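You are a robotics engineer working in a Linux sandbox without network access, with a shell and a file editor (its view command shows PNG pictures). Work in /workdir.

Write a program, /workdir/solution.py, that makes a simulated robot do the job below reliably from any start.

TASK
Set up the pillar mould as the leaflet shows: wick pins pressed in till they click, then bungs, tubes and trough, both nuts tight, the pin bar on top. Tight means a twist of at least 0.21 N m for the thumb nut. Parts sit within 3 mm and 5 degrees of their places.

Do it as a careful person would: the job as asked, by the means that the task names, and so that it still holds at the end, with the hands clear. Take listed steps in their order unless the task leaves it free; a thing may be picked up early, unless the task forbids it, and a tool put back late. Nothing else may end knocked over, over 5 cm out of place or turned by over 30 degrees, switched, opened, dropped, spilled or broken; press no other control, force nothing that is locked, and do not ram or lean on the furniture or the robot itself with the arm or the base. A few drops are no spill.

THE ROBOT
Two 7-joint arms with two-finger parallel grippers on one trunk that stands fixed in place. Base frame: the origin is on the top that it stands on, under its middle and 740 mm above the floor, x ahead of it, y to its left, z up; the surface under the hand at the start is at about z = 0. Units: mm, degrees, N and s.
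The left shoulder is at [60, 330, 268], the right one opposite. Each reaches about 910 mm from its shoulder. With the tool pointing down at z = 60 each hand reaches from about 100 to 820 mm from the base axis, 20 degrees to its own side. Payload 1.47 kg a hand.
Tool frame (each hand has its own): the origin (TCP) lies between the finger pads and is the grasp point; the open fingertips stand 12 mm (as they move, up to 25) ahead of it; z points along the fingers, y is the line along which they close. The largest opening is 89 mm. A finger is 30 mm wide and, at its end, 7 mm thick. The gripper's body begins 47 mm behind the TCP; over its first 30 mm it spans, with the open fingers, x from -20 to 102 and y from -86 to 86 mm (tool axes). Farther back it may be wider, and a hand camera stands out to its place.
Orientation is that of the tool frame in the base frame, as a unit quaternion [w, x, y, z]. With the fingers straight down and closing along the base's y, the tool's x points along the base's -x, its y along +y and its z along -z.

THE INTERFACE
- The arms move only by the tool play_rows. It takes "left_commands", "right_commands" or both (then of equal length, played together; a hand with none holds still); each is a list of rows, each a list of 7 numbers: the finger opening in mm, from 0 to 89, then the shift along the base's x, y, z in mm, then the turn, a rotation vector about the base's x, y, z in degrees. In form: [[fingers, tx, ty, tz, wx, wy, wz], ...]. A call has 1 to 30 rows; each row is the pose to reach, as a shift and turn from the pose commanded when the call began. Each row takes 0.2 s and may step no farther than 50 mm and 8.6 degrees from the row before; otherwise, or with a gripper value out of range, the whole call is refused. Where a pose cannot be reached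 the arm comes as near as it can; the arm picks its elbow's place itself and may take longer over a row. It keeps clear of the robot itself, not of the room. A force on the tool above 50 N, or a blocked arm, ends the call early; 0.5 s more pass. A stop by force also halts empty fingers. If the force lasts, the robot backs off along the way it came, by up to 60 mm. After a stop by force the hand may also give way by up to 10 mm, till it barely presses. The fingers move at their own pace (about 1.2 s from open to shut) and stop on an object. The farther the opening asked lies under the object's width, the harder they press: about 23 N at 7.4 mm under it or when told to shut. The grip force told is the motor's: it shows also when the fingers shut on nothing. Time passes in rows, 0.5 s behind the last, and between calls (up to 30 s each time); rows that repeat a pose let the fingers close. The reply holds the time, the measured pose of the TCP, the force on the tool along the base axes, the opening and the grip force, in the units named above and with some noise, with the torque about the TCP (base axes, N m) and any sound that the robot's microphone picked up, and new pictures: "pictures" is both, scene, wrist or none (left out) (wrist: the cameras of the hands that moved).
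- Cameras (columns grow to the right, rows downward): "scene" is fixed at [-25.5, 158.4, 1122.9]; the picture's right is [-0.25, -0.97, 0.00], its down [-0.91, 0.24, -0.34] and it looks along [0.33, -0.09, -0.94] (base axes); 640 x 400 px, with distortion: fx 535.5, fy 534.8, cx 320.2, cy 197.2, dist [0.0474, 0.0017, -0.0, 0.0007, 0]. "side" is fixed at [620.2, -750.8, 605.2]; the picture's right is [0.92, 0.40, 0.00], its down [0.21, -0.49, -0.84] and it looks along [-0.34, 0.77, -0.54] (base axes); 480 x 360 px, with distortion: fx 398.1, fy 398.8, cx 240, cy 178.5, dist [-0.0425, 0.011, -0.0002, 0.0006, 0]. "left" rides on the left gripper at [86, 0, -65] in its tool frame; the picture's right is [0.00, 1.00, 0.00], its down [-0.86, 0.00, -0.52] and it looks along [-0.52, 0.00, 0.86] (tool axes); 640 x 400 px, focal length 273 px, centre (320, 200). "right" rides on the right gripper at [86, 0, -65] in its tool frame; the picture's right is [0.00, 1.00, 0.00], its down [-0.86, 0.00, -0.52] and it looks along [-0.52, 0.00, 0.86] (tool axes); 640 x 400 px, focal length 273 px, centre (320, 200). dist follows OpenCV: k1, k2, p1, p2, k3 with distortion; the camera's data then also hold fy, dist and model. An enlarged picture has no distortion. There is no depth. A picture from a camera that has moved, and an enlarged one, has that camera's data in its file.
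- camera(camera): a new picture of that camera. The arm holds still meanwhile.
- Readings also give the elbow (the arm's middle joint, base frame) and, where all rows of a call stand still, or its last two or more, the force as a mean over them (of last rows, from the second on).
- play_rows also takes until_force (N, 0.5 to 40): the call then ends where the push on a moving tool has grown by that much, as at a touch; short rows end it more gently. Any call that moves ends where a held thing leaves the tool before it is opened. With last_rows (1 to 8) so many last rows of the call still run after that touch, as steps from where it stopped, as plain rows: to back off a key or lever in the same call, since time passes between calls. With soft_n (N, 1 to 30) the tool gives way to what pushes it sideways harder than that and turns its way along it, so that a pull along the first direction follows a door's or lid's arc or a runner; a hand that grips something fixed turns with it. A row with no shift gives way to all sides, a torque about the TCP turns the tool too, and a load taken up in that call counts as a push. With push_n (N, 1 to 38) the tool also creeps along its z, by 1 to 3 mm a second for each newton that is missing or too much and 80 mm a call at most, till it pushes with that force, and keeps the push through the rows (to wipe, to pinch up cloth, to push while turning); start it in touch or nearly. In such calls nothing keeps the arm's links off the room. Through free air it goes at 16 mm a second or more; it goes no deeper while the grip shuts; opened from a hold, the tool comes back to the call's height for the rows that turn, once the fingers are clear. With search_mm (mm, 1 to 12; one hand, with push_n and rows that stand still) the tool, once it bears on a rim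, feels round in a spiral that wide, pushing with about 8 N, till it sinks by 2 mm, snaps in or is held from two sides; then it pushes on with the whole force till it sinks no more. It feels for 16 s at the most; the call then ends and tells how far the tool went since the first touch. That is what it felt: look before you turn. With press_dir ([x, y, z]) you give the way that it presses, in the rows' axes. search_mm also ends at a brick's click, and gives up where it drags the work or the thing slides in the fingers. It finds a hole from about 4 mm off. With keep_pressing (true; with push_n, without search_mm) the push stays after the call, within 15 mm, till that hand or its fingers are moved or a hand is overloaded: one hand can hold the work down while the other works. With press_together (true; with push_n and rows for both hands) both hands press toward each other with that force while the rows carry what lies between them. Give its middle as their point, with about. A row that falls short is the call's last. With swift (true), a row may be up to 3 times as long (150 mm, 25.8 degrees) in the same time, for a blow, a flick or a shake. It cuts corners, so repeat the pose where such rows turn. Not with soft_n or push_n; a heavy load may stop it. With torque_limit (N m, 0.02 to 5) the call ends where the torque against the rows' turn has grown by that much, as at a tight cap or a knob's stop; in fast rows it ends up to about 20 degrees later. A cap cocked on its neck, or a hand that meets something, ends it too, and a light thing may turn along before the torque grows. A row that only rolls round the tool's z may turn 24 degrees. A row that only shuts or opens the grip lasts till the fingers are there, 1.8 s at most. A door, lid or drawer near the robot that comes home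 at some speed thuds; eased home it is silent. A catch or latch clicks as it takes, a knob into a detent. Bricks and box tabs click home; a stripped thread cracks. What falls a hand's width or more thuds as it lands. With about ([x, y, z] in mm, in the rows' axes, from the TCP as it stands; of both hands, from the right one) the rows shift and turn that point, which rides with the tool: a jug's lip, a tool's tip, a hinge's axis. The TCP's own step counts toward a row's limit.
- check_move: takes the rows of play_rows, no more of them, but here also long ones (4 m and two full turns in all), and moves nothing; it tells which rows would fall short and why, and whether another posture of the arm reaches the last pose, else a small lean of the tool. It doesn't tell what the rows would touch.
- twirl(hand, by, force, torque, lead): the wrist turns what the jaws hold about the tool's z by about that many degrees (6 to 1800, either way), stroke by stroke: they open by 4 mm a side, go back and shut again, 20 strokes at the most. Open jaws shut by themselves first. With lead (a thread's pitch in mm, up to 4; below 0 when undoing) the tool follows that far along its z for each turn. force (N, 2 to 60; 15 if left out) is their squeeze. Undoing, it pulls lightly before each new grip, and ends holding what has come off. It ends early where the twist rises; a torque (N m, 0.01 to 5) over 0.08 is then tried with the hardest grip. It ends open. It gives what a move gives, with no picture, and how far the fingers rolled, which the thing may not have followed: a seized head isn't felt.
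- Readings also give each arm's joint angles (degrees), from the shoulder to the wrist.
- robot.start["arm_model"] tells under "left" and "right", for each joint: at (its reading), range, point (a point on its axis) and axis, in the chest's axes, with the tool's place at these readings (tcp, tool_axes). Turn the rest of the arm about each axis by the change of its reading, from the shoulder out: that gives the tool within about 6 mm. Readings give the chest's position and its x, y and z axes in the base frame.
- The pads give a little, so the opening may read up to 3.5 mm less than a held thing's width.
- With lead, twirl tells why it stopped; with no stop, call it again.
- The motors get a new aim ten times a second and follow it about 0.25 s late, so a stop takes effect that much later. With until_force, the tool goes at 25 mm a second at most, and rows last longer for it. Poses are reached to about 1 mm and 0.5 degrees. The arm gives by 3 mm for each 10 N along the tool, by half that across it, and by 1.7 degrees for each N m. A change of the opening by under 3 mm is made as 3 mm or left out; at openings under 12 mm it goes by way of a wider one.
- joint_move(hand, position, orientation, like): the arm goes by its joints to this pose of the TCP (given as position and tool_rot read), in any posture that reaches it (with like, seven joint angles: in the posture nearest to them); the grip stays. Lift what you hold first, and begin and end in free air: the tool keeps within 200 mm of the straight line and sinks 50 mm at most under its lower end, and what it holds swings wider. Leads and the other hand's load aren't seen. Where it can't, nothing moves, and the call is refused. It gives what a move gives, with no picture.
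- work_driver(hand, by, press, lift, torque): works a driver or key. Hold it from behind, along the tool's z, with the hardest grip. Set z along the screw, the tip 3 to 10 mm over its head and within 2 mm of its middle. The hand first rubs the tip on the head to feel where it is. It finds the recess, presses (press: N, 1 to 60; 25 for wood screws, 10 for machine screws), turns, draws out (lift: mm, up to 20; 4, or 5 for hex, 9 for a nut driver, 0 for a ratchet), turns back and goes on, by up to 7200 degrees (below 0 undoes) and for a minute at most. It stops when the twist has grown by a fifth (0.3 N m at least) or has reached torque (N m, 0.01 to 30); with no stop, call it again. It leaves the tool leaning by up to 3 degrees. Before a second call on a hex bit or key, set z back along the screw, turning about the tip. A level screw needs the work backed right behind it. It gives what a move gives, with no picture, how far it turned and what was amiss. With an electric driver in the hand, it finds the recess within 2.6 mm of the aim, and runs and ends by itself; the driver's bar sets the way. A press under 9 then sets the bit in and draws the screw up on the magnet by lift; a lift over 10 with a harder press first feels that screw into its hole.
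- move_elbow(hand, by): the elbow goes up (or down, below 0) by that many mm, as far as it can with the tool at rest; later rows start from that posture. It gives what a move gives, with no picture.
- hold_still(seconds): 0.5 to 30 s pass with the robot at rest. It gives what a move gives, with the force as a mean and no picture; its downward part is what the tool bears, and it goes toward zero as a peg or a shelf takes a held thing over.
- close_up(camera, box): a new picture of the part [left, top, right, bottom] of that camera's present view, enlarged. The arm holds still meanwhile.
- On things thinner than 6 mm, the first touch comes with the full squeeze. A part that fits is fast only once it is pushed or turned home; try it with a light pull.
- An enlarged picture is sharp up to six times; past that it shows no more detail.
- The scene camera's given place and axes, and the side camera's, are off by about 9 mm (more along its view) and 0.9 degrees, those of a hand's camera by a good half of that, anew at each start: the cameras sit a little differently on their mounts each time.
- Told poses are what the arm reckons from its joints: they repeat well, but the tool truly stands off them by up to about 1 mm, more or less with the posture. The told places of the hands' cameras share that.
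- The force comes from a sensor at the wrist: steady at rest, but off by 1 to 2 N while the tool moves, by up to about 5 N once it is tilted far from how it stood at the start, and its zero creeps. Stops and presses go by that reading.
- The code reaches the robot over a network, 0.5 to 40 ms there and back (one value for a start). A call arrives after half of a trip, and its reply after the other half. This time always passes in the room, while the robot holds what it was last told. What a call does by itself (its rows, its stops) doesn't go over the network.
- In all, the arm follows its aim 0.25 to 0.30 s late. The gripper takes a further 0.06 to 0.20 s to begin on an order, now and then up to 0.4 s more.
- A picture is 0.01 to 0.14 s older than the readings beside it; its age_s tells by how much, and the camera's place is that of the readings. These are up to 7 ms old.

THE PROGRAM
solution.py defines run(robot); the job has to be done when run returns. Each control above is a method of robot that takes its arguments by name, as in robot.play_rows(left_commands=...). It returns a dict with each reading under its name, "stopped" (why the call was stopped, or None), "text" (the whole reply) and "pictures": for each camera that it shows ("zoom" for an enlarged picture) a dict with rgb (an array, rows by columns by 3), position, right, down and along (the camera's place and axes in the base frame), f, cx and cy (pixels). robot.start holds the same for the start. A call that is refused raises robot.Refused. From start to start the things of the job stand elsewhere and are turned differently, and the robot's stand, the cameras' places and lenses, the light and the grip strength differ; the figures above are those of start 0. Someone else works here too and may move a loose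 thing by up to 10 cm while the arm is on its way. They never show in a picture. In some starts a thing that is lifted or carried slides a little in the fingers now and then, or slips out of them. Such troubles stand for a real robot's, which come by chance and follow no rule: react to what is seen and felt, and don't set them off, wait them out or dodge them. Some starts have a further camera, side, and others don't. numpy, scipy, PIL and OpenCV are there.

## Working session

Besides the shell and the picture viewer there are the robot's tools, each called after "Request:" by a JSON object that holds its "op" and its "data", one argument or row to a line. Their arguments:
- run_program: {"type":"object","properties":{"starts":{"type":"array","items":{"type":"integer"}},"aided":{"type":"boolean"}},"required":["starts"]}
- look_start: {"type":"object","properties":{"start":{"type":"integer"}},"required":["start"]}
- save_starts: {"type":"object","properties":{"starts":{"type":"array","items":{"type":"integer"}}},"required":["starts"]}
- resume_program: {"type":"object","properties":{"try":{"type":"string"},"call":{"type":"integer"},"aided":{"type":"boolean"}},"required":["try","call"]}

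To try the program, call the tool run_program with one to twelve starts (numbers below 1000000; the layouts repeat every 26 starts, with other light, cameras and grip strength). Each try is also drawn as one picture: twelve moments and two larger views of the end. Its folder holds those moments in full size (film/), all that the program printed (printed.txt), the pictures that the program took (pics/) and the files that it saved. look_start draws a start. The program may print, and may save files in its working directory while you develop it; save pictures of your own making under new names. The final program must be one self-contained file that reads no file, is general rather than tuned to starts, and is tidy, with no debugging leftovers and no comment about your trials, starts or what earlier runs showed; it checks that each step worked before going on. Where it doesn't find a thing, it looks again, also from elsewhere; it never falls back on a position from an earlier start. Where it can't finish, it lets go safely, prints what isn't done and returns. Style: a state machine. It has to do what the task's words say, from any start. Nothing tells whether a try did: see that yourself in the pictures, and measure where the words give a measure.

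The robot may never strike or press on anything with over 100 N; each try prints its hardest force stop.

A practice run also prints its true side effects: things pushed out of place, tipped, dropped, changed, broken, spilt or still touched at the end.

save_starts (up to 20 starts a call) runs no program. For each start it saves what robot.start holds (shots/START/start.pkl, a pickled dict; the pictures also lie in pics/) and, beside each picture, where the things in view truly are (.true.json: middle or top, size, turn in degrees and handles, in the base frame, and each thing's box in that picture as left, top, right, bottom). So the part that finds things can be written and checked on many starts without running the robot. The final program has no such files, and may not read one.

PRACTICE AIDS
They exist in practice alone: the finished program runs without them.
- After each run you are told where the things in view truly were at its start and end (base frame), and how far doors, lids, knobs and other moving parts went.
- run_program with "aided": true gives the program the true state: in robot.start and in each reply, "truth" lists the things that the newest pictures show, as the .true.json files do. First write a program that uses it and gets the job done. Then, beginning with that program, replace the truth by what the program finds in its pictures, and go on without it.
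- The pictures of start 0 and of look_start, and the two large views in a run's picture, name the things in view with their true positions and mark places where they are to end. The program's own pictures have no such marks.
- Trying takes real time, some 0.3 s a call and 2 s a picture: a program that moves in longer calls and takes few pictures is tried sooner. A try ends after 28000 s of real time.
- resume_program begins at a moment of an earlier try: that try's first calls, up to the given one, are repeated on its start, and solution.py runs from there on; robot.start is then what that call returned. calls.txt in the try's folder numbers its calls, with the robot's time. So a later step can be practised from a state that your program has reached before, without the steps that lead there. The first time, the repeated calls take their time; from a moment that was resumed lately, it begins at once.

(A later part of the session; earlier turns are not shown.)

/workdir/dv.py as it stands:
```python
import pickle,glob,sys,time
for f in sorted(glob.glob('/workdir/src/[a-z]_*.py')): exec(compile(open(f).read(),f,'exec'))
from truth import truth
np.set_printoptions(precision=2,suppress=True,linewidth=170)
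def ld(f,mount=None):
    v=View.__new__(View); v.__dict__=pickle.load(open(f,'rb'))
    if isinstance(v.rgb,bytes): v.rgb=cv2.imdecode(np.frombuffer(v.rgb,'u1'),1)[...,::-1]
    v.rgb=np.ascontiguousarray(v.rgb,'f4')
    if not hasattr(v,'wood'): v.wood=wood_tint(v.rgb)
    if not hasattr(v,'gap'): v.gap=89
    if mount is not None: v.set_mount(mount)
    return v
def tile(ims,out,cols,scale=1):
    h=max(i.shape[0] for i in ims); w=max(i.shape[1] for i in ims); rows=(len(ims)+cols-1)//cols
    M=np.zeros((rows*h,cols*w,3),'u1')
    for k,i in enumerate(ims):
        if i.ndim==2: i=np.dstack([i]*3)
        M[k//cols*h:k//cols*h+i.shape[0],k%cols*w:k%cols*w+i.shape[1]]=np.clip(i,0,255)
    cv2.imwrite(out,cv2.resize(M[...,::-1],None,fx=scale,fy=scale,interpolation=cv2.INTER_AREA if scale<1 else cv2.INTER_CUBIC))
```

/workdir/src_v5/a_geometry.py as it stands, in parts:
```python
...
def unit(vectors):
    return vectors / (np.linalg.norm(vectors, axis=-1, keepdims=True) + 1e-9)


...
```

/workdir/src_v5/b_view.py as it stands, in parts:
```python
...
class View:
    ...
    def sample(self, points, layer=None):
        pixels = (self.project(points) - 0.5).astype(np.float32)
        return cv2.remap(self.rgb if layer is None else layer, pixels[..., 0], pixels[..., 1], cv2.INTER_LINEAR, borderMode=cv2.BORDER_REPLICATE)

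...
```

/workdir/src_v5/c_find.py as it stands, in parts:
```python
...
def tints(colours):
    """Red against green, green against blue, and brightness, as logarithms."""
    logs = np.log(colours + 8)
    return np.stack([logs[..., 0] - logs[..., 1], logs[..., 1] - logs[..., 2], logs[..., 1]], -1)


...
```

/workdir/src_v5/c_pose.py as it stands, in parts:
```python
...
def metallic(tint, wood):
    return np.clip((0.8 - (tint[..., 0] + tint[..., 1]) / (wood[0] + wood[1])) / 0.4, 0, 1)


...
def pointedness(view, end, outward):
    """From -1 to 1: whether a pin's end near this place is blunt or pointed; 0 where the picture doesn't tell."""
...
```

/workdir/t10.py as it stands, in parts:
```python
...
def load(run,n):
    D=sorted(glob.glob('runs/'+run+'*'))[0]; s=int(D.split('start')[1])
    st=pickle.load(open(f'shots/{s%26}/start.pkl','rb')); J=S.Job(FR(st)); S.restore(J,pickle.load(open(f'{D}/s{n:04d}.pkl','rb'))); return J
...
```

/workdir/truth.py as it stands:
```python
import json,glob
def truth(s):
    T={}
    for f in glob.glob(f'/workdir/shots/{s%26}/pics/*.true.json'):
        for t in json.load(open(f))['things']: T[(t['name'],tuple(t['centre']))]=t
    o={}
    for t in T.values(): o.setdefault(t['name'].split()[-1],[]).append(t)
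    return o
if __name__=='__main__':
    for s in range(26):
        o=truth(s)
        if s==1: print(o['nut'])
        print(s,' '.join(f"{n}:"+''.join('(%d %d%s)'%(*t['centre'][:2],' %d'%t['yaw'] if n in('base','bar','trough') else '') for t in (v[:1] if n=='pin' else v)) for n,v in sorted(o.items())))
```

```bash
cd /workdir && cat src/c_pose.py src/c_find.py
```

```text
# ---------------------------------------------------------------- things that have fallen

FLANKS = {PIN: 3.6, TUBE: 15.5}
BORES = {BUNG: (5.5, 2.25), NUT: (3.7, 3.7)}


def climb(score, middles, axes, length, reach):
    """Improves poses by random steps that shrink from reach mm; gives the best one and its score."""
    chance = np.random.default_rng(0)
    for size in np.geomspace(reach, 0.25, 30):
        steps = chance.normal(0, size, (2, len(axes), max(24, 400 // len(axes)), 3))
        steps[:, :, 0] = 0
        middles, axes = middles[:, None] + 0.6 * steps[0], unit(axes[:, None] + steps[1] * 2 / length)
        values = score(middles.reshape(-1, 3), axes.reshape(-1, 3), size).reshape(steps.shape[1:3])
        kept = np.argsort(-values.max(1))[:max(len(values) * 7 // 8, 1)]
        middles, axes = (part[kept, values[kept].argmax(1)] for part in (middles, axes))
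    return middles[0], axes[0], float(values.max())


def lump_layers(view, kind):
    """Where the picture has the colour of a bung or a nut (0 to 1), and the logarithm of its red."""
    colours = cv2.GaussianBlur(view.rgb, (0, 0), 0.8)
    quality = qualities(colours, view.wood)
    mask = 2 * quality["red"] - 0.3
    if kind is NUT:
        mask = np.clip((np.log((colours[..., 1] + 2) / (colours[..., 2] + 2)) - view.wood[1] - 0.32) / 0.3, 0, 1)
        mask = np.maximum(mask, quality["brass"] * np.minimum(8 * cv2.GaussianBlur(mask, (0, 0), view.f / 60), 1))
    return np.clip(mask, 0, 1).astype(np.float32), np.log(colours[..., 0] + 8)


def lump_score(kind, views, layers, middles, axes, blur):
    """How well the outline and the bore of a bung or nut in these poses fit the pictures."""
    heights, radii = (np.array(RIMS[kind]) - [kind.height / 2, 0]).T
    total = 0.0
    for view, (mask, light) in zip(views, layers):
        sight = unit(middles[0] - view.place)
        across = unit(np.cross(sight, view.axes[1]))
        ways = heading(np.arange(0, 360, 15.0))[:, :2] @ np.array([across, np.cross(sight, across)])
        along, facing = axes @ ways.T, -axes @ sight
        spokes = ways - along[..., None] * axes[:, None]
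        rim = (along[..., None] * heights + np.linalg.norm(spokes, axis=-1)[..., None] * radii).argmax(-1)
        spokes = unit(spokes)
        points = middles[:, None] + heights[rim, None] * axes[:, None] + radii[rim, None] * spokes
        for step in (0.5 + 0.4 * blur, 1.5 + blur):
            total += (view.sample(points - step * ways, mask) - 0.5 * view.sample(points + step * ways, mask)).mean(1) / 2
        end = (middles + np.sign(facing)[:, None] * axes * kind.height / 2)[:, None]
        bore = np.take(BORES[kind], (facing > 0).astype(int))[:, None, None]
        inside, outside = (view.sample(end + radius * spokes[:, ::2], light) for radius in (0.6 * bore, bore + 1.2 + 0.6 * blur))
        total += 0.4 * np.minimum(2 * np.abs(facing), 1) * (np.clip((outside - inside) / 0.6, -1, 1).mean(1) - 0.4)
    lowest = (middles[:, 2:] + axes[:, 2:] * heights - np.hypot(axes[:, :1], axes[:, 1:2]) * radii).min(1)
    return total / len(views) + 0.03 * np.minimum(lowest + 1.5, 0)


def find_lumps(kind, views, centre, half):
    """Bungs or nuts round centre, however they lie, as (middle, axis, score)."""
    layers = [lump_layers(view, kind) for view in views]
    side, heights = np.arange(-half, half + 1, 3.0), np.arange(4, 150, 3.0)
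    grid = at(centre, 0) + np.stack(np.meshgrid(side, side, heights, indexing="ij"), -1)
    axes = unit(np.array([way for way in product((-1, 0, 1), repeat=3) if any(way)] + 3 * [UP, -UP]))
    found, hints, untried = [], [mask.copy() for mask, _ in layers], np.ones(grid.shape[:3], bool)
    for _ in range(8):
        hull = np.sort([view.sample(grid.reshape(-1, len(heights), 3), hint) for view, hint in zip(views, hints)], 0)
        hull = (0.4 * hull[0] + 0.6 * hull[1]).reshape(untried.shape)
        peak, bulk = best_place((gaussian_filter(hull, 2.2) - 0.6 * gaussian_filter(hull, (8, 8, 2))) * untried, grid)
        if bulk < 0.22:
            break
        middle, axis, score = climb(partial(lump_score, kind, views, layers), np.tile(peak, (len(axes), 1)), axes, 40, 4.0)
        found.append((middle, axis, score))
        untried &= np.linalg.norm(grid - peak, axis=-1) > 14
        for view, hint in zip(views, hints) if score > 0.75 else ():
            cv2.circle(hint, view.project(middle).astype(int).tolist(), int(17 / view.grain(middle)), 0, -1)
    return found


def unlike(one, other):
    """How far apart two tints are; 1 is a plain difference."""
    return np.linalg.norm((one - other) * [5.0, 5.0, 1.6], axis=-1)


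def metallic(tint, wood):
    return np.clip((0.8 - (tint[..., 0] + tint[..., 1]) / (wood[0] + wood[1])) / 0.4, 0, 1)


def streak(kind, middle, left, right, wood):
    """From 0 to 1: whether these tints are bare metal that stands out from what is on both sides."""
    metal = metallic(middle, wood)
    if kind is PIN:
        return metal * np.tanh(np.minimum(unlike(middle, left), unlike(middle, right)))
    return metal * np.prod([np.tanh(np.maximum((middle - side) @ [0, -2.5, 2.5], 0)) for side in (left, right)], 0) ** 0.5


def rod_score(kind, views, middles, axes, blur):
    """How well a pin or tube in these poses follows an even streak of bare metal that stops at both ends."""
    radius, half = kind.width / 2, kind.height / 2
    stations = np.r_[np.linspace(2 + blur - half, half - 2 - blur, 16), -half - 2 - blur, half + 2 + blur, -half - 9, half + 9]
    line, scores = middles[:, None] + stations[:, None] * axes[:, None], []
    for view in views:
        across = unit(np.cross(axes, middles - view.place))[:, None]
        face = np.cross(axes[:, None], across)
        left, right = (tints(view.sample(line + way * FLANKS[kind] * across)) for way in (-1, 1))
        lanes = np.array([tints(view.sample(line + radius * (share * across + np.sqrt(1 - share ** 2) * face))) for share in (-0.4, 0, 0.4)])
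        found = streak(kind, lanes, left, right, view.wood).mean(0)
        if kind is PIN:
            scores.append(found[:, :16].mean(1) + 0.15 * (found[:, [0, 15]].mean(1) - 3 * found[:, 16:].mean(1)))
        else:
            even = np.exp(-1.5 * unlike(lanes[:, :, :16], np.median(lanes[:, :, :16], axis=2, keepdims=True)).mean(0))
            ends = np.tanh(unlike(lanes[:, :, [0, 15]], lanes[:, :, 16:18])) * even[:, [0, 15]]
            scores.append(0.7 * (found[:, :16] * even).mean(1) + 0.4 * ends.mean((0, 2)))
    lowest = middles[:, 2] - half * np.abs(axes[:, 2]) - radius * np.hypot(axes[:, 0], axes[:, 1])
    return 0.7 * np.mean(scores, 0) + 0.3 * np.min(scores, 0) + 0.03 * np.minimum(lowest + 0.5, 0)


def streaks_in(view, kind, centre, half):
    """Where this picture, laid flat, shows streaks as long as a pin or tube: their ends, the likeliest first."""
    step, count, found = FLANKS[kind] / 4, round(kind.height / 4), []
    along, across = np.arange(-half, half, 4.0), np.arange(-half, half, step)
    for yaw in np.arange(0, 180, 1.5 if kind is PIN else 6):
        places = at(centre, 12) + along[:, None, None] * heading(yaw) + across[None, :, None] * heading(yaw + 90)
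        tint = tints(cv2.blur(view.sample(places), (1, 3)))
        layer = streak(kind, tint, np.roll(tint, 4, 1), np.roll(tint, -4, 1), view.wood) * view.shows(places)
        score = 2.5 * cv2.blur(layer, (3, count)) - 2.25 * cv2.blur(layer, (3, count * 3 // 2))
        peaks = (score == maximum_filter(score, (count, 9))) & (score > 0.15)
        found += [(value, place, yaw) for value, place in zip(score[peaks], places[peaks])]
    kept = []
    for _, place, yaw in sorted(found, key=lambda one: -one[0]):
        if all(abs(wrap(yaw - way, 180)) > 12 or apart(place, other) > 0.4 * kind.height for other, way in kept):
            kept.append((place, yaw))
    return [place + np.outer([-0.5, 0.5], kind.height * heading(yaw)) for place, yaw in kept[:4]]


def find_rods(kind, views, centre, half):
    """Pins or tubes that lie round centre, as (middle, axis, score)."""
    score, found = partial(rod_score, kind, views), []
    heights = np.array(list(product(np.r_[0:30:2.0, 30:70:4.0] + kind.width / 2, repeat=2)))
    for view in views:
        for ends in streaks_in(view, kind, centre, half + 0.8 * kind.height):
            first, second = (view.at_height(end, z[:, None]) for end, z in zip(ends, heights.T))
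            middles, axes = (first + second) / 2, unit(second - first)
            best = np.argsort(-score(middles, axes, 5))[:6]
            found.append(climb(score, middles[best], axes[best], kind.height, 2 + kind.width / 6))
    return found


def find_standing_tubes(views, centre, half):
    """Tubes that stand round centre, on the table or on something, as (middle, axis, score)."""
    layers = [overhead(views, at(centre, z + TUBE.height), half + 25, 1.0) for z in np.arange(0, 40, 2.0)]
    score = np.array([round_score(TUBE, maps, 1.0) for maps, _ in layers])
    peaks = (score == maximum_filter(score, (41, 25, 25))) & (score > 0.5)
    tops = np.array([places for _, places in layers])[peaks]
    return [(top - TUBE.height / 2 * UP, UP, value) for top, value in zip(tops, score[peaks])]


def locate(kind, views, centre, half, strictness=1.0):
    """The things of this kind that views from several sides show round centre, the likeliest first."""
    if len(views) < 2:
        return []
    if kind.long:
        return [Thing(pose.centre, pose.yaw, kind) for z in (0, kind.seat) for pose in search(kind, views, at(centre, z), half, 0.4)]
    found = (find_lumps if kind in BORES else find_rods)(kind, views, centre, half)
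    found += find_standing_tubes(views, centre, half) if kind is TUBE else []
    things = []
    for middle, axis, score in sorted(found, key=lambda one: -one[2]):
        if score > strictness * (0.56 if kind in FLANKS else 0.67) and all(apart(middle, other.middle()) > 15 for other in things):
            foot = middle - kind.height / 2 * axis
            level = next((z for z in (0, BASE.height, BLOCK.height) if abs(foot[2] - z) < 2.5), foot[2])
            things.append(Thing(at(middle, level), 0.0, kind) if axis[2] > 0.97 else Fallen(foot, bearing(axis), kind, axis))
    return things


def pointedness(view, end, outward):
    """From -1 to 1: whether a pin's end near this place is blunt or pointed; 0 where the picture doesn't tell."""
    along, across = np.arange(-22, 14, 0.25), np.arange(-4.5, 4.6, 0.25)
    strip = end + along[:, None, None] * outward + across[:, None] * unit(np.cross(outward, end - view.place))
    widths = metallic(tints(cv2.GaussianBlur(view.sample(strip), (0, 0), 1.0)), view.wood).sum(1) / 4
    tip = 52 + int(np.argmax(widths[52:-12] < 0.7))
    shaft = widths[tip - 52:tip - 28]
    if not view.shows(strip).all() or view.behind_fingers(end) or not 2 < shaft.min() < shaft.max() < 5.6 or widths[tip:tip + 8].max() > 0.7:
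        return 0.0
    return float(np.clip((0.8 - widths[tip - 14:tip - 2].mean() / shaft.mean()) / 0.12, -1, 1))
# ---------------------------------------------------------------- finding things

def tints(colours):
    """Red against green, green against blue, and brightness, as logarithms."""
    logs = np.log(colours + 8)
    return np.stack([logs[..., 0] - logs[..., 1], logs[..., 1] - logs[..., 2], logs[..., 1]], -1)


def wood_tint(rgb):
    """The tint of the table top, which is what most of the warm pixels show."""
    tint = tints(cv2.blur(rgb, (5, 5))[::4, ::4]).reshape(-1, 3)
    wooden = tint[(tint[:, 0] > 0.15) & (tint[:, 1] > 0.15) & (tint[:, 2] > 3.7)]
    return np.median(wooden if len(wooden) > 100 else tint, axis=0)


def qualities(colours, wood):
    """How red, tan, grey and so on these colours are: 0 for the table, about 1 for a part."""
    tint = tints(colours)
    reddish, golden, light = tint[..., 0], tint[..., 1], tint[..., 2] - wood[2]
    hue = golden - reddish * wood[1] / wood[0]
    grey = np.clip((0.7 - (reddish + golden) / (wood[0] + wood[1])) / 0.45, 0, 1)
    green = np.clip((0.25 * golden + wood[0] - 0.33 - reddish) / 0.15, 0, 1)
    glare = np.clip((light - 0.5) / 0.3, 0, 1)
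    tan = np.minimum(hue / 0.13, (wood[0] + 0.02 - reddish) / 0.1)
    return {"red": -hue / 0.6, "tan": tan * (1 - grey), "grey": grey, "green": green * (1 - glare),
            "brass": np.maximum((hue - 0.15) / 0.3 * (1 - grey), glare), "dark": (-light - 0.3) / 0.6}


def overhead(views, centre, half, step):
    """Qualities of the level patch round centre, as most of the views see them, and their places."""
    layers = {}
    for view in views:
        colours, places = view.plan(centre, half, step)
        unseen = ~view.shows(places) | view.behind_fingers(places)
        for name, layer in qualities(cv2.GaussianBlur(colours, (0, 0), 0.6), view.wood).items():
            layers.setdefault(name, []).append(np.where(unseen, np.inf, np.clip(layer, 0, 1)))
    seen = np.isfinite(layers["red"]).sum(0)
    middle = np.stack([np.maximum(seen - 1, 0) // 2, seen // 2]).clip(0, len(views) - 1)
    maps = {name: np.where(seen > 0, np.take_along_axis(np.sort(stack, 0), middle, 0).mean(0), 0).astype(np.float32)
            for name, stack in layers.items()}
    return dict(maps, seen=seen > 0), places


def band(layer, step, inner, outer):
    """The mean of a layer between two radii round each cell."""
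    reach = int(outer / step) + 1
    distance = np.hypot(*np.mgrid[-reach:reach + 1, -reach:reach + 1]) * step
    kernel = np.clip((outer - distance) / step + 0.5, 0, 1) * np.clip((distance - inner) / step + 0.5, 0, 1)
    return cv2.filter2D(layer, -1, kernel / kernel.sum())


def round_score(kind, maps, step):
    """How well each cell does as the middle of this round thing."""
    if kind is BUNG:
        return band(maps["red"], step, 3, 13) - band(maps["red"], step, 22, 28)
    if kind is NUT:
        return band(maps["brass"], step, 5, 13) - band(maps["brass"], step, 20, 26)
    rim = band(maps["grey"], step, 14, 16) - band(maps["grey"], step, 18, 21)
    hollow = band(maps["dark"], step, -1, 12) - band(maps["dark"], step, 14.5, 16)
    return 1.5 * np.minimum(rim, hollow)


def long_score(kind, maps, step, yaw):
    """How well each cell does as the middle of this long thing, lying at this yaw."""
    layer = maps[{BASE: "green", BLOCK: "tan", BAR: "tan"}.get(kind, "grey")]
    side = int(np.hypot(*layer.shape))
    spin = np.array([heading(yaw + 90), heading(yaw)])[:, 1::-1]
    warp = np.c_[spin, side / 2 - spin @ (np.array(layer.shape[::-1]) - 1) / 2]
    upright = cv2.warpAffine(np.dstack([layer, maps["seen"]]).astype(np.float32), warp, (side, side))

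    def mean(length, width, along=0.0, across=0.0):
        box = cv2.blur(upright, (2 * round(width / step / 2 - 0.5) + 1, 2 * round(length / step / 2 - 0.5) + 1))
        return np.roll(box[..., 0] / (0.3 + 0.7 * np.maximum(box[..., 1], 0.45)), (-round(along / step), -round(across / step)), (0, 1))

    near, far = (mean(kind.length, 10, across=way * (kind.width / 2 + 10)) for way in (1, -1))
    ends = sum(mean(20, kind.width, along=way * (kind.length / 2 + 12)) for way in (1, -1))
    flanks = near + 1 - far if kind is LEAFLET else np.maximum(near, far)
    score = mean(kind.length, kind.width - 2) - 0.15 * ends - flanks
    return cv2.warpAffine(score, warp, layer.shape[::-1], flags=cv2.INTER_LINEAR | cv2.WARP_INVERSE_MAP)


def search(kind, views, centre, half, least=0.5):
    """Poses where this kind of thing stands in the level patch round centre, the likeliest first."""
    step = 3.0 if kind.long else 1.5
    level = {TROUGH: 6.0, BUNG: 15.0}.get(kind, kind.height)
    maps, places = overhead(views, centre + level * UP, np.add(half, kind.length / 2 + 15), step)
    yaws = np.arange(0, 180, 2.5) if kind.long else [0.0]
    scores = np.array([long_score(kind, maps, step, yaw) if kind.long else round_score(kind, maps, step) for yaw in yaws])
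    score, which = scores.max(0), scores.argmax(0)
    score[(np.abs(places - at(centre, 0))[..., :2] > half).any(-1)] = 0
    score *= score == maximum_filter(score, 7)
    found = []
    for cell in np.argsort(-score, axis=None)[:np.count_nonzero(score > least)]:
        place = places.reshape(-1, 3)[cell]
        if all(apart(place, other.centre) > max(0.6 * kind.length, 28) for other in found):
            found.append(Pose(at(place, centre[2]), float(yaws[which.flat[cell]])))
    return found


def table_edge(views):
    """How far to the left the table top is seen to reach: a wall may stand right behind it."""
    layers = []
    for view in views:
        colours, places = view.plan(np.array([330.0, 680.0, 0.0]), (200, 300), 2.0)
        unseen = ~view.shows(places) | view.behind_fingers(places)
        layers.append(np.ma.array(tints(colours)[..., :2].sum(-1), mask=unseen))
    colour = np.ma.vstack(layers)
    profile = np.where(colour.count(0) > 40, np.ma.median(colour, axis=0).filled(0), 0)
    return float(places[0, np.cumsum(profile - 0.68 * np.median(profile[:40])).argmax(), 1])
```

```bash
cd /workdir && cat src/b_view.py; cat dbg2.py | head -80; cat inject.txt; cat mkexp.sh; cat snap.py
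```

```text
# ---------------------------------------------------------------- pictures

class View:
    """A hand camera's picture, placed in the base frame by way of the camera's mount."""

    def __init__(self, picture, tcp, gap, mount):
        self.rgb, self.gap = picture["rgb"].astype(np.float32), gap
        self.f, self.centre = picture["f"], np.array([picture["cx"], picture["cy"]])
        told = np.array([picture["right"], picture["down"], picture["along"]]).T @ CAMERA_AXES
        self.tool, self.tcp = Rotation.from_matrix(told).as_matrix(), np.array(tcp, float)
        self.wood = wood_tint(self.rgb)
        self.set_mount(mount)

    def set_mount(self, mount):
        self.place = self.tcp + self.tool @ (CAMERA_AT + mount[:3])
        self.axes = turn(mount[3:]) @ CAMERA_AXES @ self.tool.T

    def project(self, points):
        seen = (np.asarray(points, float) - self.place) @ self.axes.T
        return self.centre + self.f * seen[..., :2] / np.maximum(seen[..., 2:], 1e-3)

    def shows(self, points, margin=0.0):
        pixels = self.project(points)
        return ((pixels > margin) & (pixels < np.array(self.rgb.shape[1::-1]) - margin)).all(-1)

    def behind_fingers(self, points):
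        """Whether the hand's own fingers hide these points."""
        eye = (self.place - self.tcp) @ self.tool
        sight = (points - self.place) @ self.tool
        hidden = np.zeros(sight.shape[:-1], bool)
        for face in (-16.0, 0.0, 16.0):
            share = (face - eye[0]) / np.minimum(sight[..., 0], -1e-6)
            side = np.abs(eye[1] + share * sight[..., 1]) - self.gap / 2
            back = finger_reach(self.gap) + 2 - eye[2] - share * sight[..., 2]
            hidden |= (share < 1) & (back > 0) & (side > -2) & (side < 10 + 0.6 * back)
        return hidden

    def grain(self, point):
        """The size of a pixel at this point."""
        return float((point - self.place) @ self.axes[2] / self.f)

    def at_height(self, point, z):
        """Where the line of sight to this point passes the height z."""
        return self.place + (point - self.place) * (z - self.place[2]) / (point[2] - self.place[2])

    def sample(self, points, layer=None):
        pixels = (self.project(points) - 0.5).astype(np.float32)
        return cv2.remap(self.rgb if layer is None else layer, pixels[..., 0], pixels[..., 1], cv2.INTER_LINEAR, borderMode=cv2.BORDER_REPLICATE)

    def plan(self, centre, half, step, yaw=0.0):
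        """The picture laid flat on the level square round centre: its colours and their places."""
        along, across = (np.arange(-h, h + step / 2, step) for h in np.broadcast_to(half, 2))
        places = centre + along[:, None, None] * heading(yaw) + across[None, :, None] * heading(yaw + 90)
        return self.sample(places), places


def ring_map(plan, radius):
    """From -1 to 1: how steadily the plan darkens outward on a circle of this radius (in cells)."""
    smooth = cv2.GaussianBlur(plan, (0, 0), 0.8)
    down, right = cv2.Sobel(smooth, cv2.CV_32F, 0, 1), cv2.Sobel(smooth, cv2.CV_32F, 1, 0)
    size = np.hypot(down, right)
    size += np.percentile(size, 80) + 1e-6
    rows, columns = np.mgrid[-int(radius + 3):int(radius + 4), -int(radius + 3):int(radius + 4)]
    rows, columns = rows - rows.mean(), columns - columns.mean()
    distance = np.hypot(rows, columns) + 1e-9
    weight = np.exp(-0.5 * ((distance - radius) / 0.8) ** 2)
    weight /= weight.sum() * distance
    return -(cv2.filter2D(down / size, -1, weight * rows) + cv2.filter2D(right / size, -1, weight * columns))


def best_place(score, places):
    cell = np.unravel_index(score.argmax(), score.shape)
    return places[cell].copy(), float(score[cell])


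def fit_circle(view, shade, centre, radius, reach):
    """Fits a level circle to the edge where shade(colours) falls outward.

    Gives its centre, its radius and the share of its rim that was found.
    """
    centre, spokes = np.array(centre, float), heading(np.arange(0, 360, 4.0))
    pixel = max(view.grain(centre), 0.1)
    slope, index = np.c_[spokes[:, :2], np.ones(len(spokes))], np.arange(len(spokes))
    for width in (max(reach, 2.5 * pixel), max(reach / 2, 2.5 * pixel), 2.5 * pixel):
        steps = np.arange(-width - 2 * pixel, width + 2 * pixel, pixel / 2)
        profile = shade(view.sample(centre + spokes[:, None] * (radius + steps)[None, :, None]))
        fall = cv2.GaussianBlur(-np.gradient(profile, axis=1), (9, 1), 1.5)
        peak = fall[:, 3:-3].argmax(1) + 3
        before, top, after = (fall[index, peak + k] for k in (-1, 0, 1))
        edge = steps[peak] + np.clip((before - after) / np.minimum(2 * (before - 2 * top + after), -1e-9), -1, 1) * pixel / 2
        weight = np.ones(len(edge))
        for _ in range(10):
            change = np.linalg.lstsq(slope * weight[:, None], edge * weight, rcond=None)[0]
            miss = edge - slope @ change
            weight = (1 + (miss / max(0.3 * pixel, np.median(np.abs(miss)))) ** 2) ** -0.75
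        centre[:2] += change[:2]
        radius += change[2]
    return centre, radius, float(np.mean((np.abs(miss) < max(0.8 * pixel, 0.02 * radius, 0.25)) & (top > 0)))


def find_marks(view, pose, marks, slack):
    """The marks that this picture shows within slack of their places, as pairs of place and centre."""
    step = marks.radius / 10
    shown = [along for along in marks.places
             if view.shows(pose.point(along, marks.z), 20) and not view.behind_fingers(pose.point(along, marks.z))]
    maps = []
    for along in shown:
        colours, places = view.plan(pose.point(along, marks.z), slack + 1.5 * marks.radius, step)
        inside = np.linalg.norm(places - pose.point(along, marks.z), axis=-1) < slack
        maps.append((ring_map(marks.shade(colours), 10) * inside, places))
    if not maps:
        return []
    play = 2 * int(2.5 / step) + 1
    together = sum(maximum_filter(score, play) for score, _ in maps)
    near = maximum_filter(together >= together.max() - 1e-6, play)
    found = []
    for along, (score, places) in zip(shown, maps):
        centre, strength = best_place(score * near, places)
        if strength > 0.33 and view.shows(centre, 5 + marks.radius / view.grain(centre)):
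            centre, radius, share = fit_circle(view, marks.shade, centre, marks.radius, 0.15 * marks.radius)
            if share > 0.55 and abs(radius - marks.radius) < 0.4 + 0.08 * marks.radius:
                found.append((along, centre))
    return found


def measure(view, pose, marks, slack):
    """The pose that the marks in this picture give, or None where it shows none."""
    found = find_marks(view, pose, marks, slack)
    if not found:
        return None
    alongs, centres = (np.array(part) for part in zip(*found))
    yaw = pose.yaw
    if np.ptp(alongs) >= 80:
        yaw += wrap(bearing((alongs - alongs.mean()) @ centres) - yaw)
    return Pose(at(np.median(centres - alongs[:, None] * heading(yaw), axis=0), pose.centre[2]), yaw)


def adjust(sightings, base, mount):
    """The camera's mount and the base's pose that fit the pixels of the sockets best, and the misfit."""
    def misses(x):
        pose, out = Pose(at(x[6:8], 0), x[8]), []
        for view, pixels in sightings:
            view.set_mount(x[:6])
            for along, pixel in pixels:
                point = pose.point(along, BASE.marks.z)
                out.append((view.project(point) - pixel) * view.grain(point))
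        return np.r_[np.ravel(out), x[:3] / 100, x[3:6] / 5]

    fit = least_squares(misses, np.r_[mount, base.centre[:2], base.yaw], loss="soft_l1", f_scale=0.3)
    return fit.x[:6], Pose(at(fit.x[6:8], 0), fit.x[8]), float(np.percentile(np.abs(misses(fit.x)[:-6]), 80))




# ======== debugging harness (not part of the final program)
import pickle as _p, time as _t, traceback as _tb
def log(*a):
    with open('spy.txt','a') as f, np.printoptions(precision=1,suppress=True,linewidth=200): print('   #',*a,file=f)
class Spy:
    def __init__(s,r): s._r=r; s.start=r.start; s.Refused=r.Refused; s.n=0; s.t0=_t.time()
    def __getattr__(s,name):
        f=getattr(s._r,name)
        def g(**k):
            s.n+=1
            try: r=f(**k)
            except Exception as e:
                open('spy.txt','a').write(f'{s.n} {name} REFUSED {e}\n'); raise
            h='left' if 'left_commands' in k or 'left' in (k.get('hand'),k.get('camera')) else 'right'
            extra=[l[:260].replace('the force on the tool changed by as much as was asked; the commanded pose now lies on the row\'s line, as far along as the tool got','TOUCH') for l in r['text'].split('\n') if not l.startswith(('left_','right_','chest','clock','left joints','right joints','head pan','hardest press','stops so far','taken','every row')) and 'of its own' not in l]
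            opts=''.join(f' {a[:5]}={b}' for a,b in k.items() if not a.endswith('commands') and a not in('hand','camera','box','position','orientation','like'))
            s_=f"{s.n} {name[:6]} {h[0]}{opts}"
            if h+'_position' in r and name not in('camera','close_up','check_move'): s_+=f" t{r['clock']} {r[h+'_position']} F{r[h+'_force']} T{r[h+'_wrist_torque']} g{r[h+'_finger_gap']} J{[round(x) for x in r[h+'_joint angles']]}"
            if r.get('truth') and name in('camera','close_up'): _p.dump(r['truth'],open(f't{s.n:04d}.pkl','wb'))
            open('spy.txt','a').write(s_+(f' {extra}' if extra else '')+'\n')
            return r
        return g
_look=Hand.look
def _look2(self,*a,**k):
    v=_look(self,*a,**k); d=dict(v.__dict__); d['rgb']=cv2.imencode('.jpg',v.rgb[...,::-1].astype('u1'),[1,96,cv2.IMWRITE_JPEG_SAMPLING_FACTOR,0x111111])[1].tobytes()
    v.n=self.robot.n; _p.dump(d,open(f'v{v.n:04d}.pkl','wb')); return v
Hand.look=_look2
def _fmt(p): return None if p is None else f'({p.centre[0]:.1f} {p.centre[1]:.1f} {p.centre[2]:.0f} {p.yaw:.1f})'
_fm=find_marks
def find_marks(view,pose,marks,slack):
    f=_fm(view,pose,marks,slack)
    _p.dump((pose.centre,pose.yaw,(marks.places,marks.z,marks.radius,marks.shade.__name__),slack),open(f'm{view.n:04d}.pkl','wb'))
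    log('marks',view.n,f'r{marks.radius}',' '.join('%d:%.1f,%.1f'%(a,*(c-pose.point(a))[:2]) for a,c in f) or 'NONE'); return f
_se=search
def search(kind,views,*a):
    t=_t.time(); f=_se(kind,views,*a); log('search',kind.name,views[0].n,' '.join(_fmt(p) for p in f[:7]) or 'NONE'); return f
_lo=locate
def locate(kind,views,centre,half,st):
    f=_lo(kind,views,centre,half,st); log('NOTE' if half<100 or not f else '','locate',kind.name,[v.n for v in views],' '.join('%.0f,%.0f,%.0f/%.0f'%(*t.middle(),t.tilt() if isinstance(t,Fallen) else 0) for t in f[:3]) or 'NONE'); return f
_pt=pointedness
def pointedness(v,e,o):
    r=_pt(v,e,o); _p.dump((e,o),open(f'e{v.n:04d}.pkl','wb')); log('NOTE pt',v.n,'%.1f'%r); return r
def _trace(name):
    f=getattr(Job,name)
    def g(self,*a,**k):
        r=f(self,*a,**k); P=self.plan
        if name=='choose' and r and P: log('PLAN',P.thing.kind.name,self.slot,P.hand.name,_fmt(P.thing),'lean',P.lean,'yaw %.0f %.0f room %.1f'%(P.yaw,P.end_yaw,P.room),'spot',_fmt(P.spot),'real %.0f'%(_t.time()-self.robot.t0),type(P).__name__,'end %.0f'%P.end_lean)
        if name=='lift': log('hold',self.hold.centre,'%.2f'%self.hold.yaw)
        if name=='has_slid' and r: log('NOTE slid')
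        if name=='reseat': log('NOTE reseat',self.slot,r.__name__)
        if name=='sound_out_pin': log('NOTE out %.1f'%np.linalg.norm(self.hold.centre))
        if name=='calibrate': log('mount',a[0].mount,_fmt(self.room.base),self.room.edge)
        if name in STATES:
            log('>',name,'->',getattr(r,'__name__',r))
            _p.dump(self.snapshot(getattr(r,'__name__',None)),open(f's{self.robot.n:04d}.pkl','wb'))
        return r
    g.__name__=name; setattr(Job,name,g)
STATES=[n for n in 'survey choose approach grasp lift set_down slide carry feed press tighten let_go check inspect look_again recover reseat hunt take_up stand shove tell_ends'.split() if hasattr(Job,n)]
for _n in STATES+['has_slid','press_tip','sound_out_pin','calibrate']:
    if hasattr(Job,_n): _trace(_n)
def _snap(self,state):
    R=self.room; T=lambda t: None if t is None else (t.centre,t.yaw,t.kind.name if hasattr(t,'kind') else None,getattr(t,'axis',None),getattr(t,"sure",0.0))
    return dict(state=state,base=T(R.base),block=T(R.block),leaflet=T(R.leaflet),edge=R.edge,loose=[T(t) for t in R.loose],fitted=[(k.name,s) for k,s in R.fitted],
                hands=[(h.mount,h.wood,h.opening,h in self.parked) for h in self.hands])
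Job.snapshot=_snap
def restore(job,d):
    K={k.name:k for k in (BASE,BLOCK,LEAFLET)+ORDER}; R=job.room
    T=lambda t: None if t is None else Fallen(t[0],t[1],K[t[2]],*t[3:]) if len(t)>3 and t[3] is not None else Thing(t[0],t[1],K.get(t[2],LEAFLET))
    R.base,R.block,R.leaflet,R.edge=T(d['base']),T(d['block']),T(d['leaflet']),d['edge']; R.loose=[T(t) for t in d['loose']]; R.fitted={(K[k],s) for k,s in d['fitted']}
    job.ear.home=sum(k is PIN for k,s in R.fitted)
    for h,(m,w,o,p) in zip(job.hands,d['hands']):
        h.mount,h.wood,h.opening=m,w,o
        if p: job.parked.add(h)
def run(robot):
    job=Job(Spy(robot))
    if RESUME:
        restore(job,_p.loads(RESUME)); job.survey=lambda: job.choose
    job.run(); log('END real %.0f'%(_t.time()-job.robot.t0))
import os
START=int(os.getcwd().split('start')[-1]); _rng=np.random.default_rng(START+SEED); DOOM=[None]; CLOCK=[0]
_read=Hand.read
def _read2(self,reply):
    CLOCK[0]=reply['clock']; _read(self,reply)
Hand.read=_read2
_lift=Job.lift
def lift(self):
    left=RATES.get(START,{}); k=self.kind.name; DOOM[0]=None
    if _rng.random()<left.get(k,0): DOOM[0]=CLOCK[0]+6; left[k]*=0.5
    return _lift(self)
Job.lift=lift
def _doomed(name):
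    f=getattr(Hand,name)
    def g(self,*a,**k):
        if self.loaded and DOOM[0] and (CLOCK[0]>DOOM[0] or name=='swing'):
            DOOM[0]=None
            if name=='swing': self.move(self.aim+_rng.uniform(0.1,0.85)*(a[0]-self.aim))
            log('NOTE inject'); self.grip(self.gap+8); raise Slipped
        return f(self,*a,**k)
    setattr(Hand,name,g)
for _n in ('move','swing'): _doomed(_n)
_grip=Hand.grip
def _grip2(self,o):
    DOOM[0]=None; _grip(self,o)
Hand.grip=_grip2
_count=Job.count
def _count2(self,step,most):
    if step.startswith('fitting') and _t.time()-self.robot.t0>CAP: raise Stuck('harness time cap')
    _count(self,step,most)
Job.count=_count2
def exp(job): job.run()
#!/bin/bash
# mkexp.sh snapshot.pkl < body : an experiment on top of the program; body defines exp(job)
./build.sh $1; cat until.txt >> solution.py; tee last_exp.txt >> solution.py; cat >> solution.py <<'F'
def run(robot):
    job=Job(Spy(robot)); restore(job,_p.loads(RESUME)); exp(job)
F
from dv import *
class FR:
    def __init__(s,st): s.start=st
def job_at(run,n):
    D=glob.glob('runs/'+run+'*')[0]; s=int(D.split('start')[-1])
    f=[f for f in sorted(glob.glob(D+'/s0*.pkl')+glob.glob(D+'/s1*.pkl')) if int(f[-8:-4])<=n][-1]; d=pickle.load(open(f,'rb'))
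    job=Job(FR(pickle.load(open(f'shots/{s%26}/start.pkl','rb')))); K={k.name:k for k in (BASE,BLOCK,LEAFLET)+ORDER}; R=job.room
    T=lambda t: None if t is None else Fallen(t[0],t[1],K[t[2]],*t[3:]) if len(t)>3 and t[3] is not None else Thing(t[0],t[1],K.get(t[2],LEAFLET))
    R.base,R.block,R.leaflet,R.edge=T(d['base']),T(d['block']),T(d['leaflet']),d['edge']; R.loose=[T(t) for t in d['loose']]; R.fitted={(K[k],s) for k,s in d['fitted']}
    return job,R,job.planner
```

```bash
cd /workdir && ./brief.sh 054_start117 | cut -c1-260 | tail -60; cat vv.py; cat show.sh
```

```text
== 054_start117
63: trough -100 l (228 79) RELAY T25.6
87: pin -100 l (255 379) T122.2 T122.9 T114.1 {out 102.1} T122.6 T122.2 T122.1 T122.9 T122.6 T123.9 T113.9 {out 101.9} T123.8 T115.0 ppp SNAP@146
149: pin 100 l (241 417) THUD@164 LEFT@164
167: pin 100 l (242 415) {reseat 100.0 hunt} {locate pin [187, 190, 193] 287,164,14/91 196,151,17/90} {pt 196 0.0} {pt 197 0.0} {pt 200 0.0} {pt 201 0.0} {pt 204 0.0} {pt 205 -0.1}
205: pin 100 l (250 108) RELAY T37.2 {locate pin [237, 240, 243] 219,115,19/90 227,44,73/90 194,153,15/92} {pt 246 0.0} {pt 247 -1.0} {pt 250 0.0} {pt 251 0.0} {pt 254 0.0} {pt 255 0.0}
255: pin 100 r (152 114) RELAY {locate pin [289, 292, 295] 220,115,19/90 195,147,16/88} {pt 298 0.0} {pt 299 0.4} {pt 302 0.0} {pt 303 0.0} {pt 306 0.0} {pt 307 -0.5}
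307: pin 100 r (288 116) RELAY {locate pin [339, 342, 345] 219,115,19/90 194,150,15/90} {pt 348 0.0} {pt 349 0.3} {pt 352 0.0} {pt 353 0.0} {pt 356 0.0} {pt 357 -0.2}
357: pin 100 l (286 116) RELAY {locate pin [387, 390, 393] 219,114,19/90 194,150,15/89 196,42,18/91} {pt 396 0.0} {pt 397 -0.1} {pt 400 0.0} {pt 401 -0.1} {pt 404 0.0} {pt 405 -0.4}
405: pin 100 l (287 115) RELAY {locate pin [434, 437, 440] 220,113,19/90 227,43,72/90 195,38,15/90} {pt 443 0.0} {pt 444 0.2} {pt 447 0.0} {pt 448 0.0} {pt 451 0.0} {pt 452 0.0}
452: pin 100 r (287 114) lean8 RELAY {locate pin [487, 490, 493] 219,114,19/90 226,44,72/90 194,150,15/89} {pt 496 0.0} {pt 497 0.2} {pt 500 0.0} {pt 501 0.0} {pt 504 0.0} {pt 505 -0.0}
505: pin 100 l (286 116) lean8 RELAY {locate pin [537, 540, 543] 219,114,19/90 196,41,17/91 194,150,15/89} {pt 546 0.0} {pt 547 0.5} {pt 550 0.0} {pt 551 0.1} {pt 554 0.0} {pt 555 0.3}
555: pin 100 l (287 115) lean35 REFUSED@568 THUD, THUD@571 LEFT@571 {locate pin [586, 589, 592] 412,182,10/96} {pt 595 0.0} {pt 596 0.0} {pt 599 0.0} {pt 600 0.0} {pt 603 0.0} {pt 604 0.0}
604: pin 100 r (345 187) RELAY T25.4 LEFT@617 {locate pin [634, 637, 640] 410,183,10/96} {pt 643 1.0} {pt 644 0.0} {pt 647 0.0} {pt 648 0.0} {pt 651 0.0} {pt 652 0.0}
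652: pin 100 l (343 188) RELAY T37.5 {locate pin [684, 687, 690] 219,114,19/90 194,154,15/91} {pt 693 0.0} {pt 694 0.0} {pt 697 0.0} {pt 698 0.1} {pt 701 0.0} {pt 702 0.0}
702: pin 100 r (287 115) lean8 RELAY {locate pin [734, 737, 740] 220,113,19/90 194,150,15/89 196,38,17/89} {pt 743 0.0} {pt 744 0.2} {pt 747 0.0} {pt 748 0.1} {pt 751 0.0} {pt 752 -0.2}
752: pin 100 l (288 115) lean8 RELAY LEFT@761 {locate pin [777, 781, 784] 220,118,19/90 194,150,16/89} {pt 788 0.0} {pt 789 0.4} {pt 793 0.0} {pt 794 0.1} {pt 797 0.0} {pt 798 0.0}
798: pin 100 r (288 120) lean-8 RELAY {locate pin [831, 834, 837] 220,115,19/90 194,149,15/90} {pt 840 0.0} {pt 841 0.3} {pt 844 0.0} {pt 845 0.8} {pt 848 0.0} {pt 849 0.1}
849: pin 100 l (287 115) lean-45 nomark@865 nomark@866 nomark@866 T136.9 ppp SNAP@872
875: pin 100 l (228 453) T122.3 T122.6 T114.1 {out 102.1} T115.3 ppp SNAP@907
910: pin -50 l (214 490) T122.3 T123.3 T114.2 {out 102.2} T115.4 ppp SNAP@945
948: pin 50 l (200 527) T123.1 T123.7 T114.1 {out 102.1} T115.2 ppp SNAP@982
985: bung -100 l (470 262) POP@1008 {locate bung [1026, 1029, 1032] 328,-2,32/0}
1032: bung -100 l (471 265) {reseat -100.0 press} ppppp SNAP@1043
1046: bung -50 l (412 350)
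1074: bung 0 l (376 420) THUD@1097
1100: bung 50 l (464 462)
1126: bung 100 l (144 194) lean15 RELAY T35.7
1151: bung 100 l (322 321) [approach->choose]
1156: bung 100 l (323 321)
1181: tube 100 l (412 121) T108.1
1207: tube 50 l (472 68) {slid} T91.9
1234: tube 50 l (473 68) T108.1
1258: tube 0 l (238 -132) T108.3
1284: tube -50 r (480 -107) T108.2
1312: tube -100 r (172 -251) lean15 RELAY T92.5
1336: tube -100 r (240 -154) [approach->choose]
1341: tube -100 r (240 -155) T108.4
1366: trough 0 l (219 95) T146.2 T132.4
1398: nut -160 r (356 -238) T161.8 p w158 w154 w150 w153!
1434: nut 160 r (248 -247) lean-15 RELAY T37.8
1460: nut 160 l (303 -254) [approach->choose]
1468: nut 160 l (304 -254) T154.6 w157 w154 w151 w154! END real 4935
# vv.py run n n n ... -> m.png : views with the marks expected (green) and found (magenta)
from dv import *
import os
D=sorted(glob.glob('runs/'+sys.argv[1]+'*'))[0]; ims=[]
args=sys.argv[2:]; sc=1; cols=2
for a in list(args):
    if a.startswith('s='): sc=float(a[2:]); args.remove(a)
    if a.startswith('c='): cols=int(a[2:]); args.remove(a)
for a in args:
    d=D
    if ':' in a: d=sorted(glob.glob('runs/'+a.split(':')[0]+'*'))[0]; a=a.split(':')[1]
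    n=int(a); v=ld(f'{d}/v{n:04d}.pkl'); im=np.ascontiguousarray(255*(v.rgb/255)**0.8,'u1')
    if os.path.exists(f'{d}/m{n:04d}.pkl'):
        c,y,(pl,z,r,sh),sl=pickle.load(open(f'{d}/m{n:04d}.pkl','rb')); P=Pose(c,y); M=Marks(pl,z,r,globals()[sh])
        for al in pl:
            for p in v.project(P.point(al,z)+r*heading(np.arange(0,360,45.))): cv2.circle(im,tuple(int(x) for x in np.clip(p,-99,999)),1,(0,255,0),-1)
        for al,cc in find_marks(v,P,M,sl):
            for p in v.project(cc+r*heading(np.arange(22,360,45.))): cv2.circle(im,tuple(int(x) for x in p),1,(255,0,255),-1)
    cv2.putText(im,a,(5,20),0,0.7,(255,255,0),2); ims.append(im)
tile(ims,'m.png',cols,sc)
#!/bin/bash
# show.sh from to [width]; env D=run dir
D=${D:-$(ls -d runs/* | tail -1)}
sed -E "s/.head pan, tilt: \[[^]]*\].,? ?//; s/ \[\]$//" $D/spy.txt | sed 's/T\[[^]]*\]//; s/J\[[^]]*\]//; s/play_r //; s/stopped in row//; s/([a-z]* hand)//; s/until=/u/; s/, / /g' | awk -v a=${1:-0} -v b=${2:-99999} '$1!="#"{n=$1} n>=a && n<=b' | grep -v -E '^[0-9]+ (close_|camera|check_) [lr]$' | cut -c1-${3:-150}
```

```bash
cd /workdir && python3 vv.py 054_start117 298 299 302 303 306 307 595 596 599 600 603 604 c=4 s=0.6 && cat dv.py
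```

```text
import pickle,glob,sys,time
for f in sorted(glob.glob('/workdir/src/[a-z]_*.py')): exec(compile(open(f).read(),f,'exec'))
from truth import truth
np.set_printoptions(precision=2,suppress=True,linewidth=170)
def ld(f,mount=None):
    v=View.__new__(View); v.__dict__=pickle.load(open(f,'rb'))
    if isinstance(v.rgb,bytes): v.rgb=cv2.imdecode(np.frombuffer(v.rgb,'u1'),1)[...,::-1]
    v.rgb=np.ascontiguousarray(v.rgb,'f4')
    if not hasattr(v,'wood'): v.wood=wood_tint(v.rgb)
    if not hasattr(v,'gap'): v.gap=89
    if mount is not None: v.set_mount(mount)
    return v
def tile(ims,out,cols,scale=1):
    h=max(i.shape[0] for i in ims); w=max(i.shape[1] for i in ims); rows=(len(ims)+cols-1)//cols
    M=np.zeros((rows*h,cols*w,3),'u1')
    for k,i in enumerate(ims):
        if i.ndim==2: i=np.dstack([i]*3)
        M[k//cols*h:k//cols*h+i.shape[0],k%cols*w:k%cols*w+i.shape[1]]=np.clip(i,0,255)
    cv2.imwrite(out,cv2.resize(M[...,::-1],None,fx=scale,fy=scale,interpolation=cv2.INTER_AREA if scale<1 else cv2.INTER_CUBIC))
```

View /workdir/m.png

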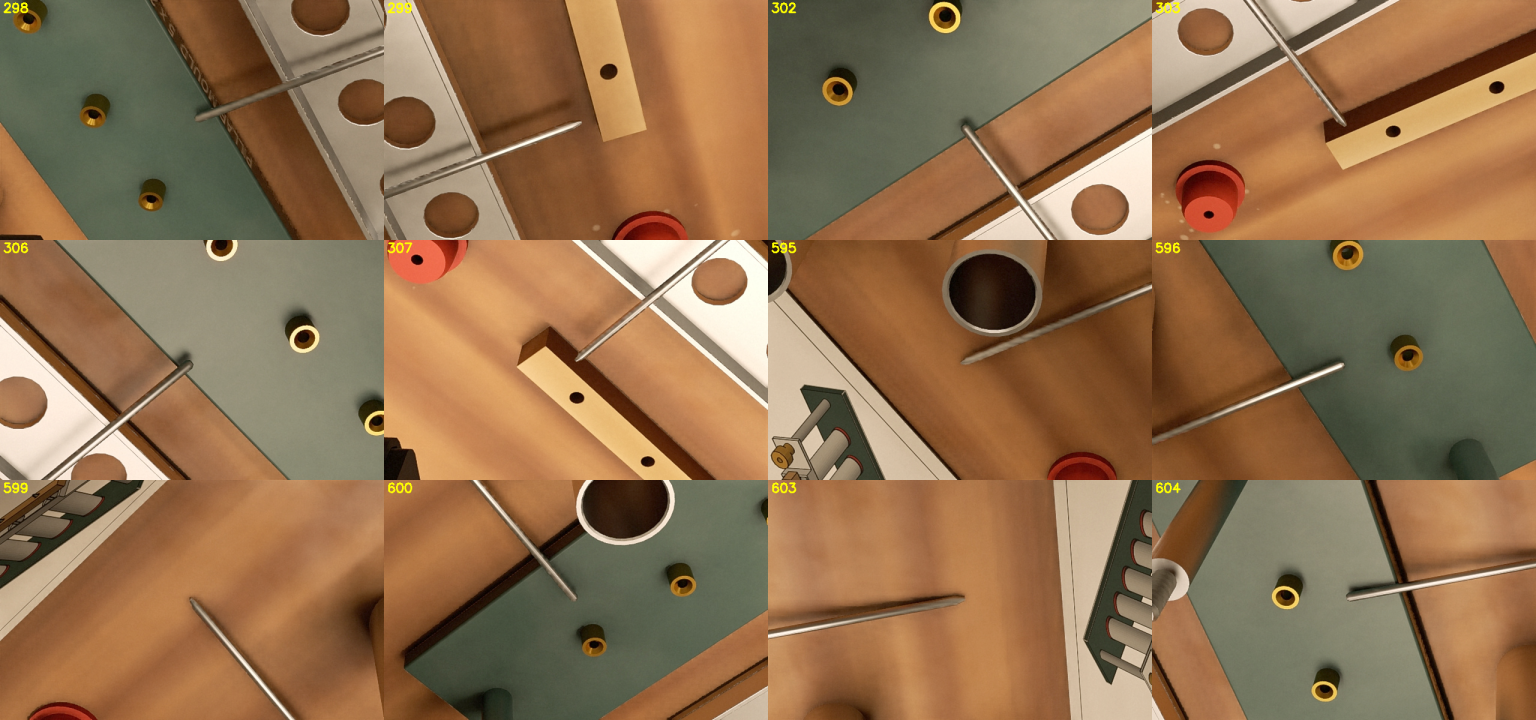

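```bash
cd /workdir && cat > t50.py <<'E'
from dv import *
fs=sorted(glob.glob('runs/*/e[0-9][0-9][0-9][0-9].pkl'))
print(len(fs))
ims=[]
sel=[f for f in fs if '054_start117' in f][:48]
for f in sel:
    e,o=pickle.load(open(f,'rb')); v=ld(f.replace('/e0','/v0'))
    along, across = np.arange(-22, 14, 0.25), np.arange(-4.5, 4.6, 0.25)
    strip = e + along[:, None, None] * o + across[:, None] * unit(np.cross(o, e - v.place))
    c=v.sample(strip); m=metallic(tints(cv2.GaussianBlur(c,(0,0),1.0)),v.wood)
    im=np.vstack([255*(c.transpose(1,0,2)/255)**0.8,np.dstack([m.T*255]*3)]).astype('u1')
    im=cv2.resize(im,None,fx=1.7,fy=1.7); cv2.putText(im,f[-8:-4]+' %.1f'%pointedness(v,e,o),(2,12),0,0.45,(255,255,0),1); ims.append(im)
tile(ims,'m.png',6)
E
timeout 100 python3 t50.py
```

```text
654
```

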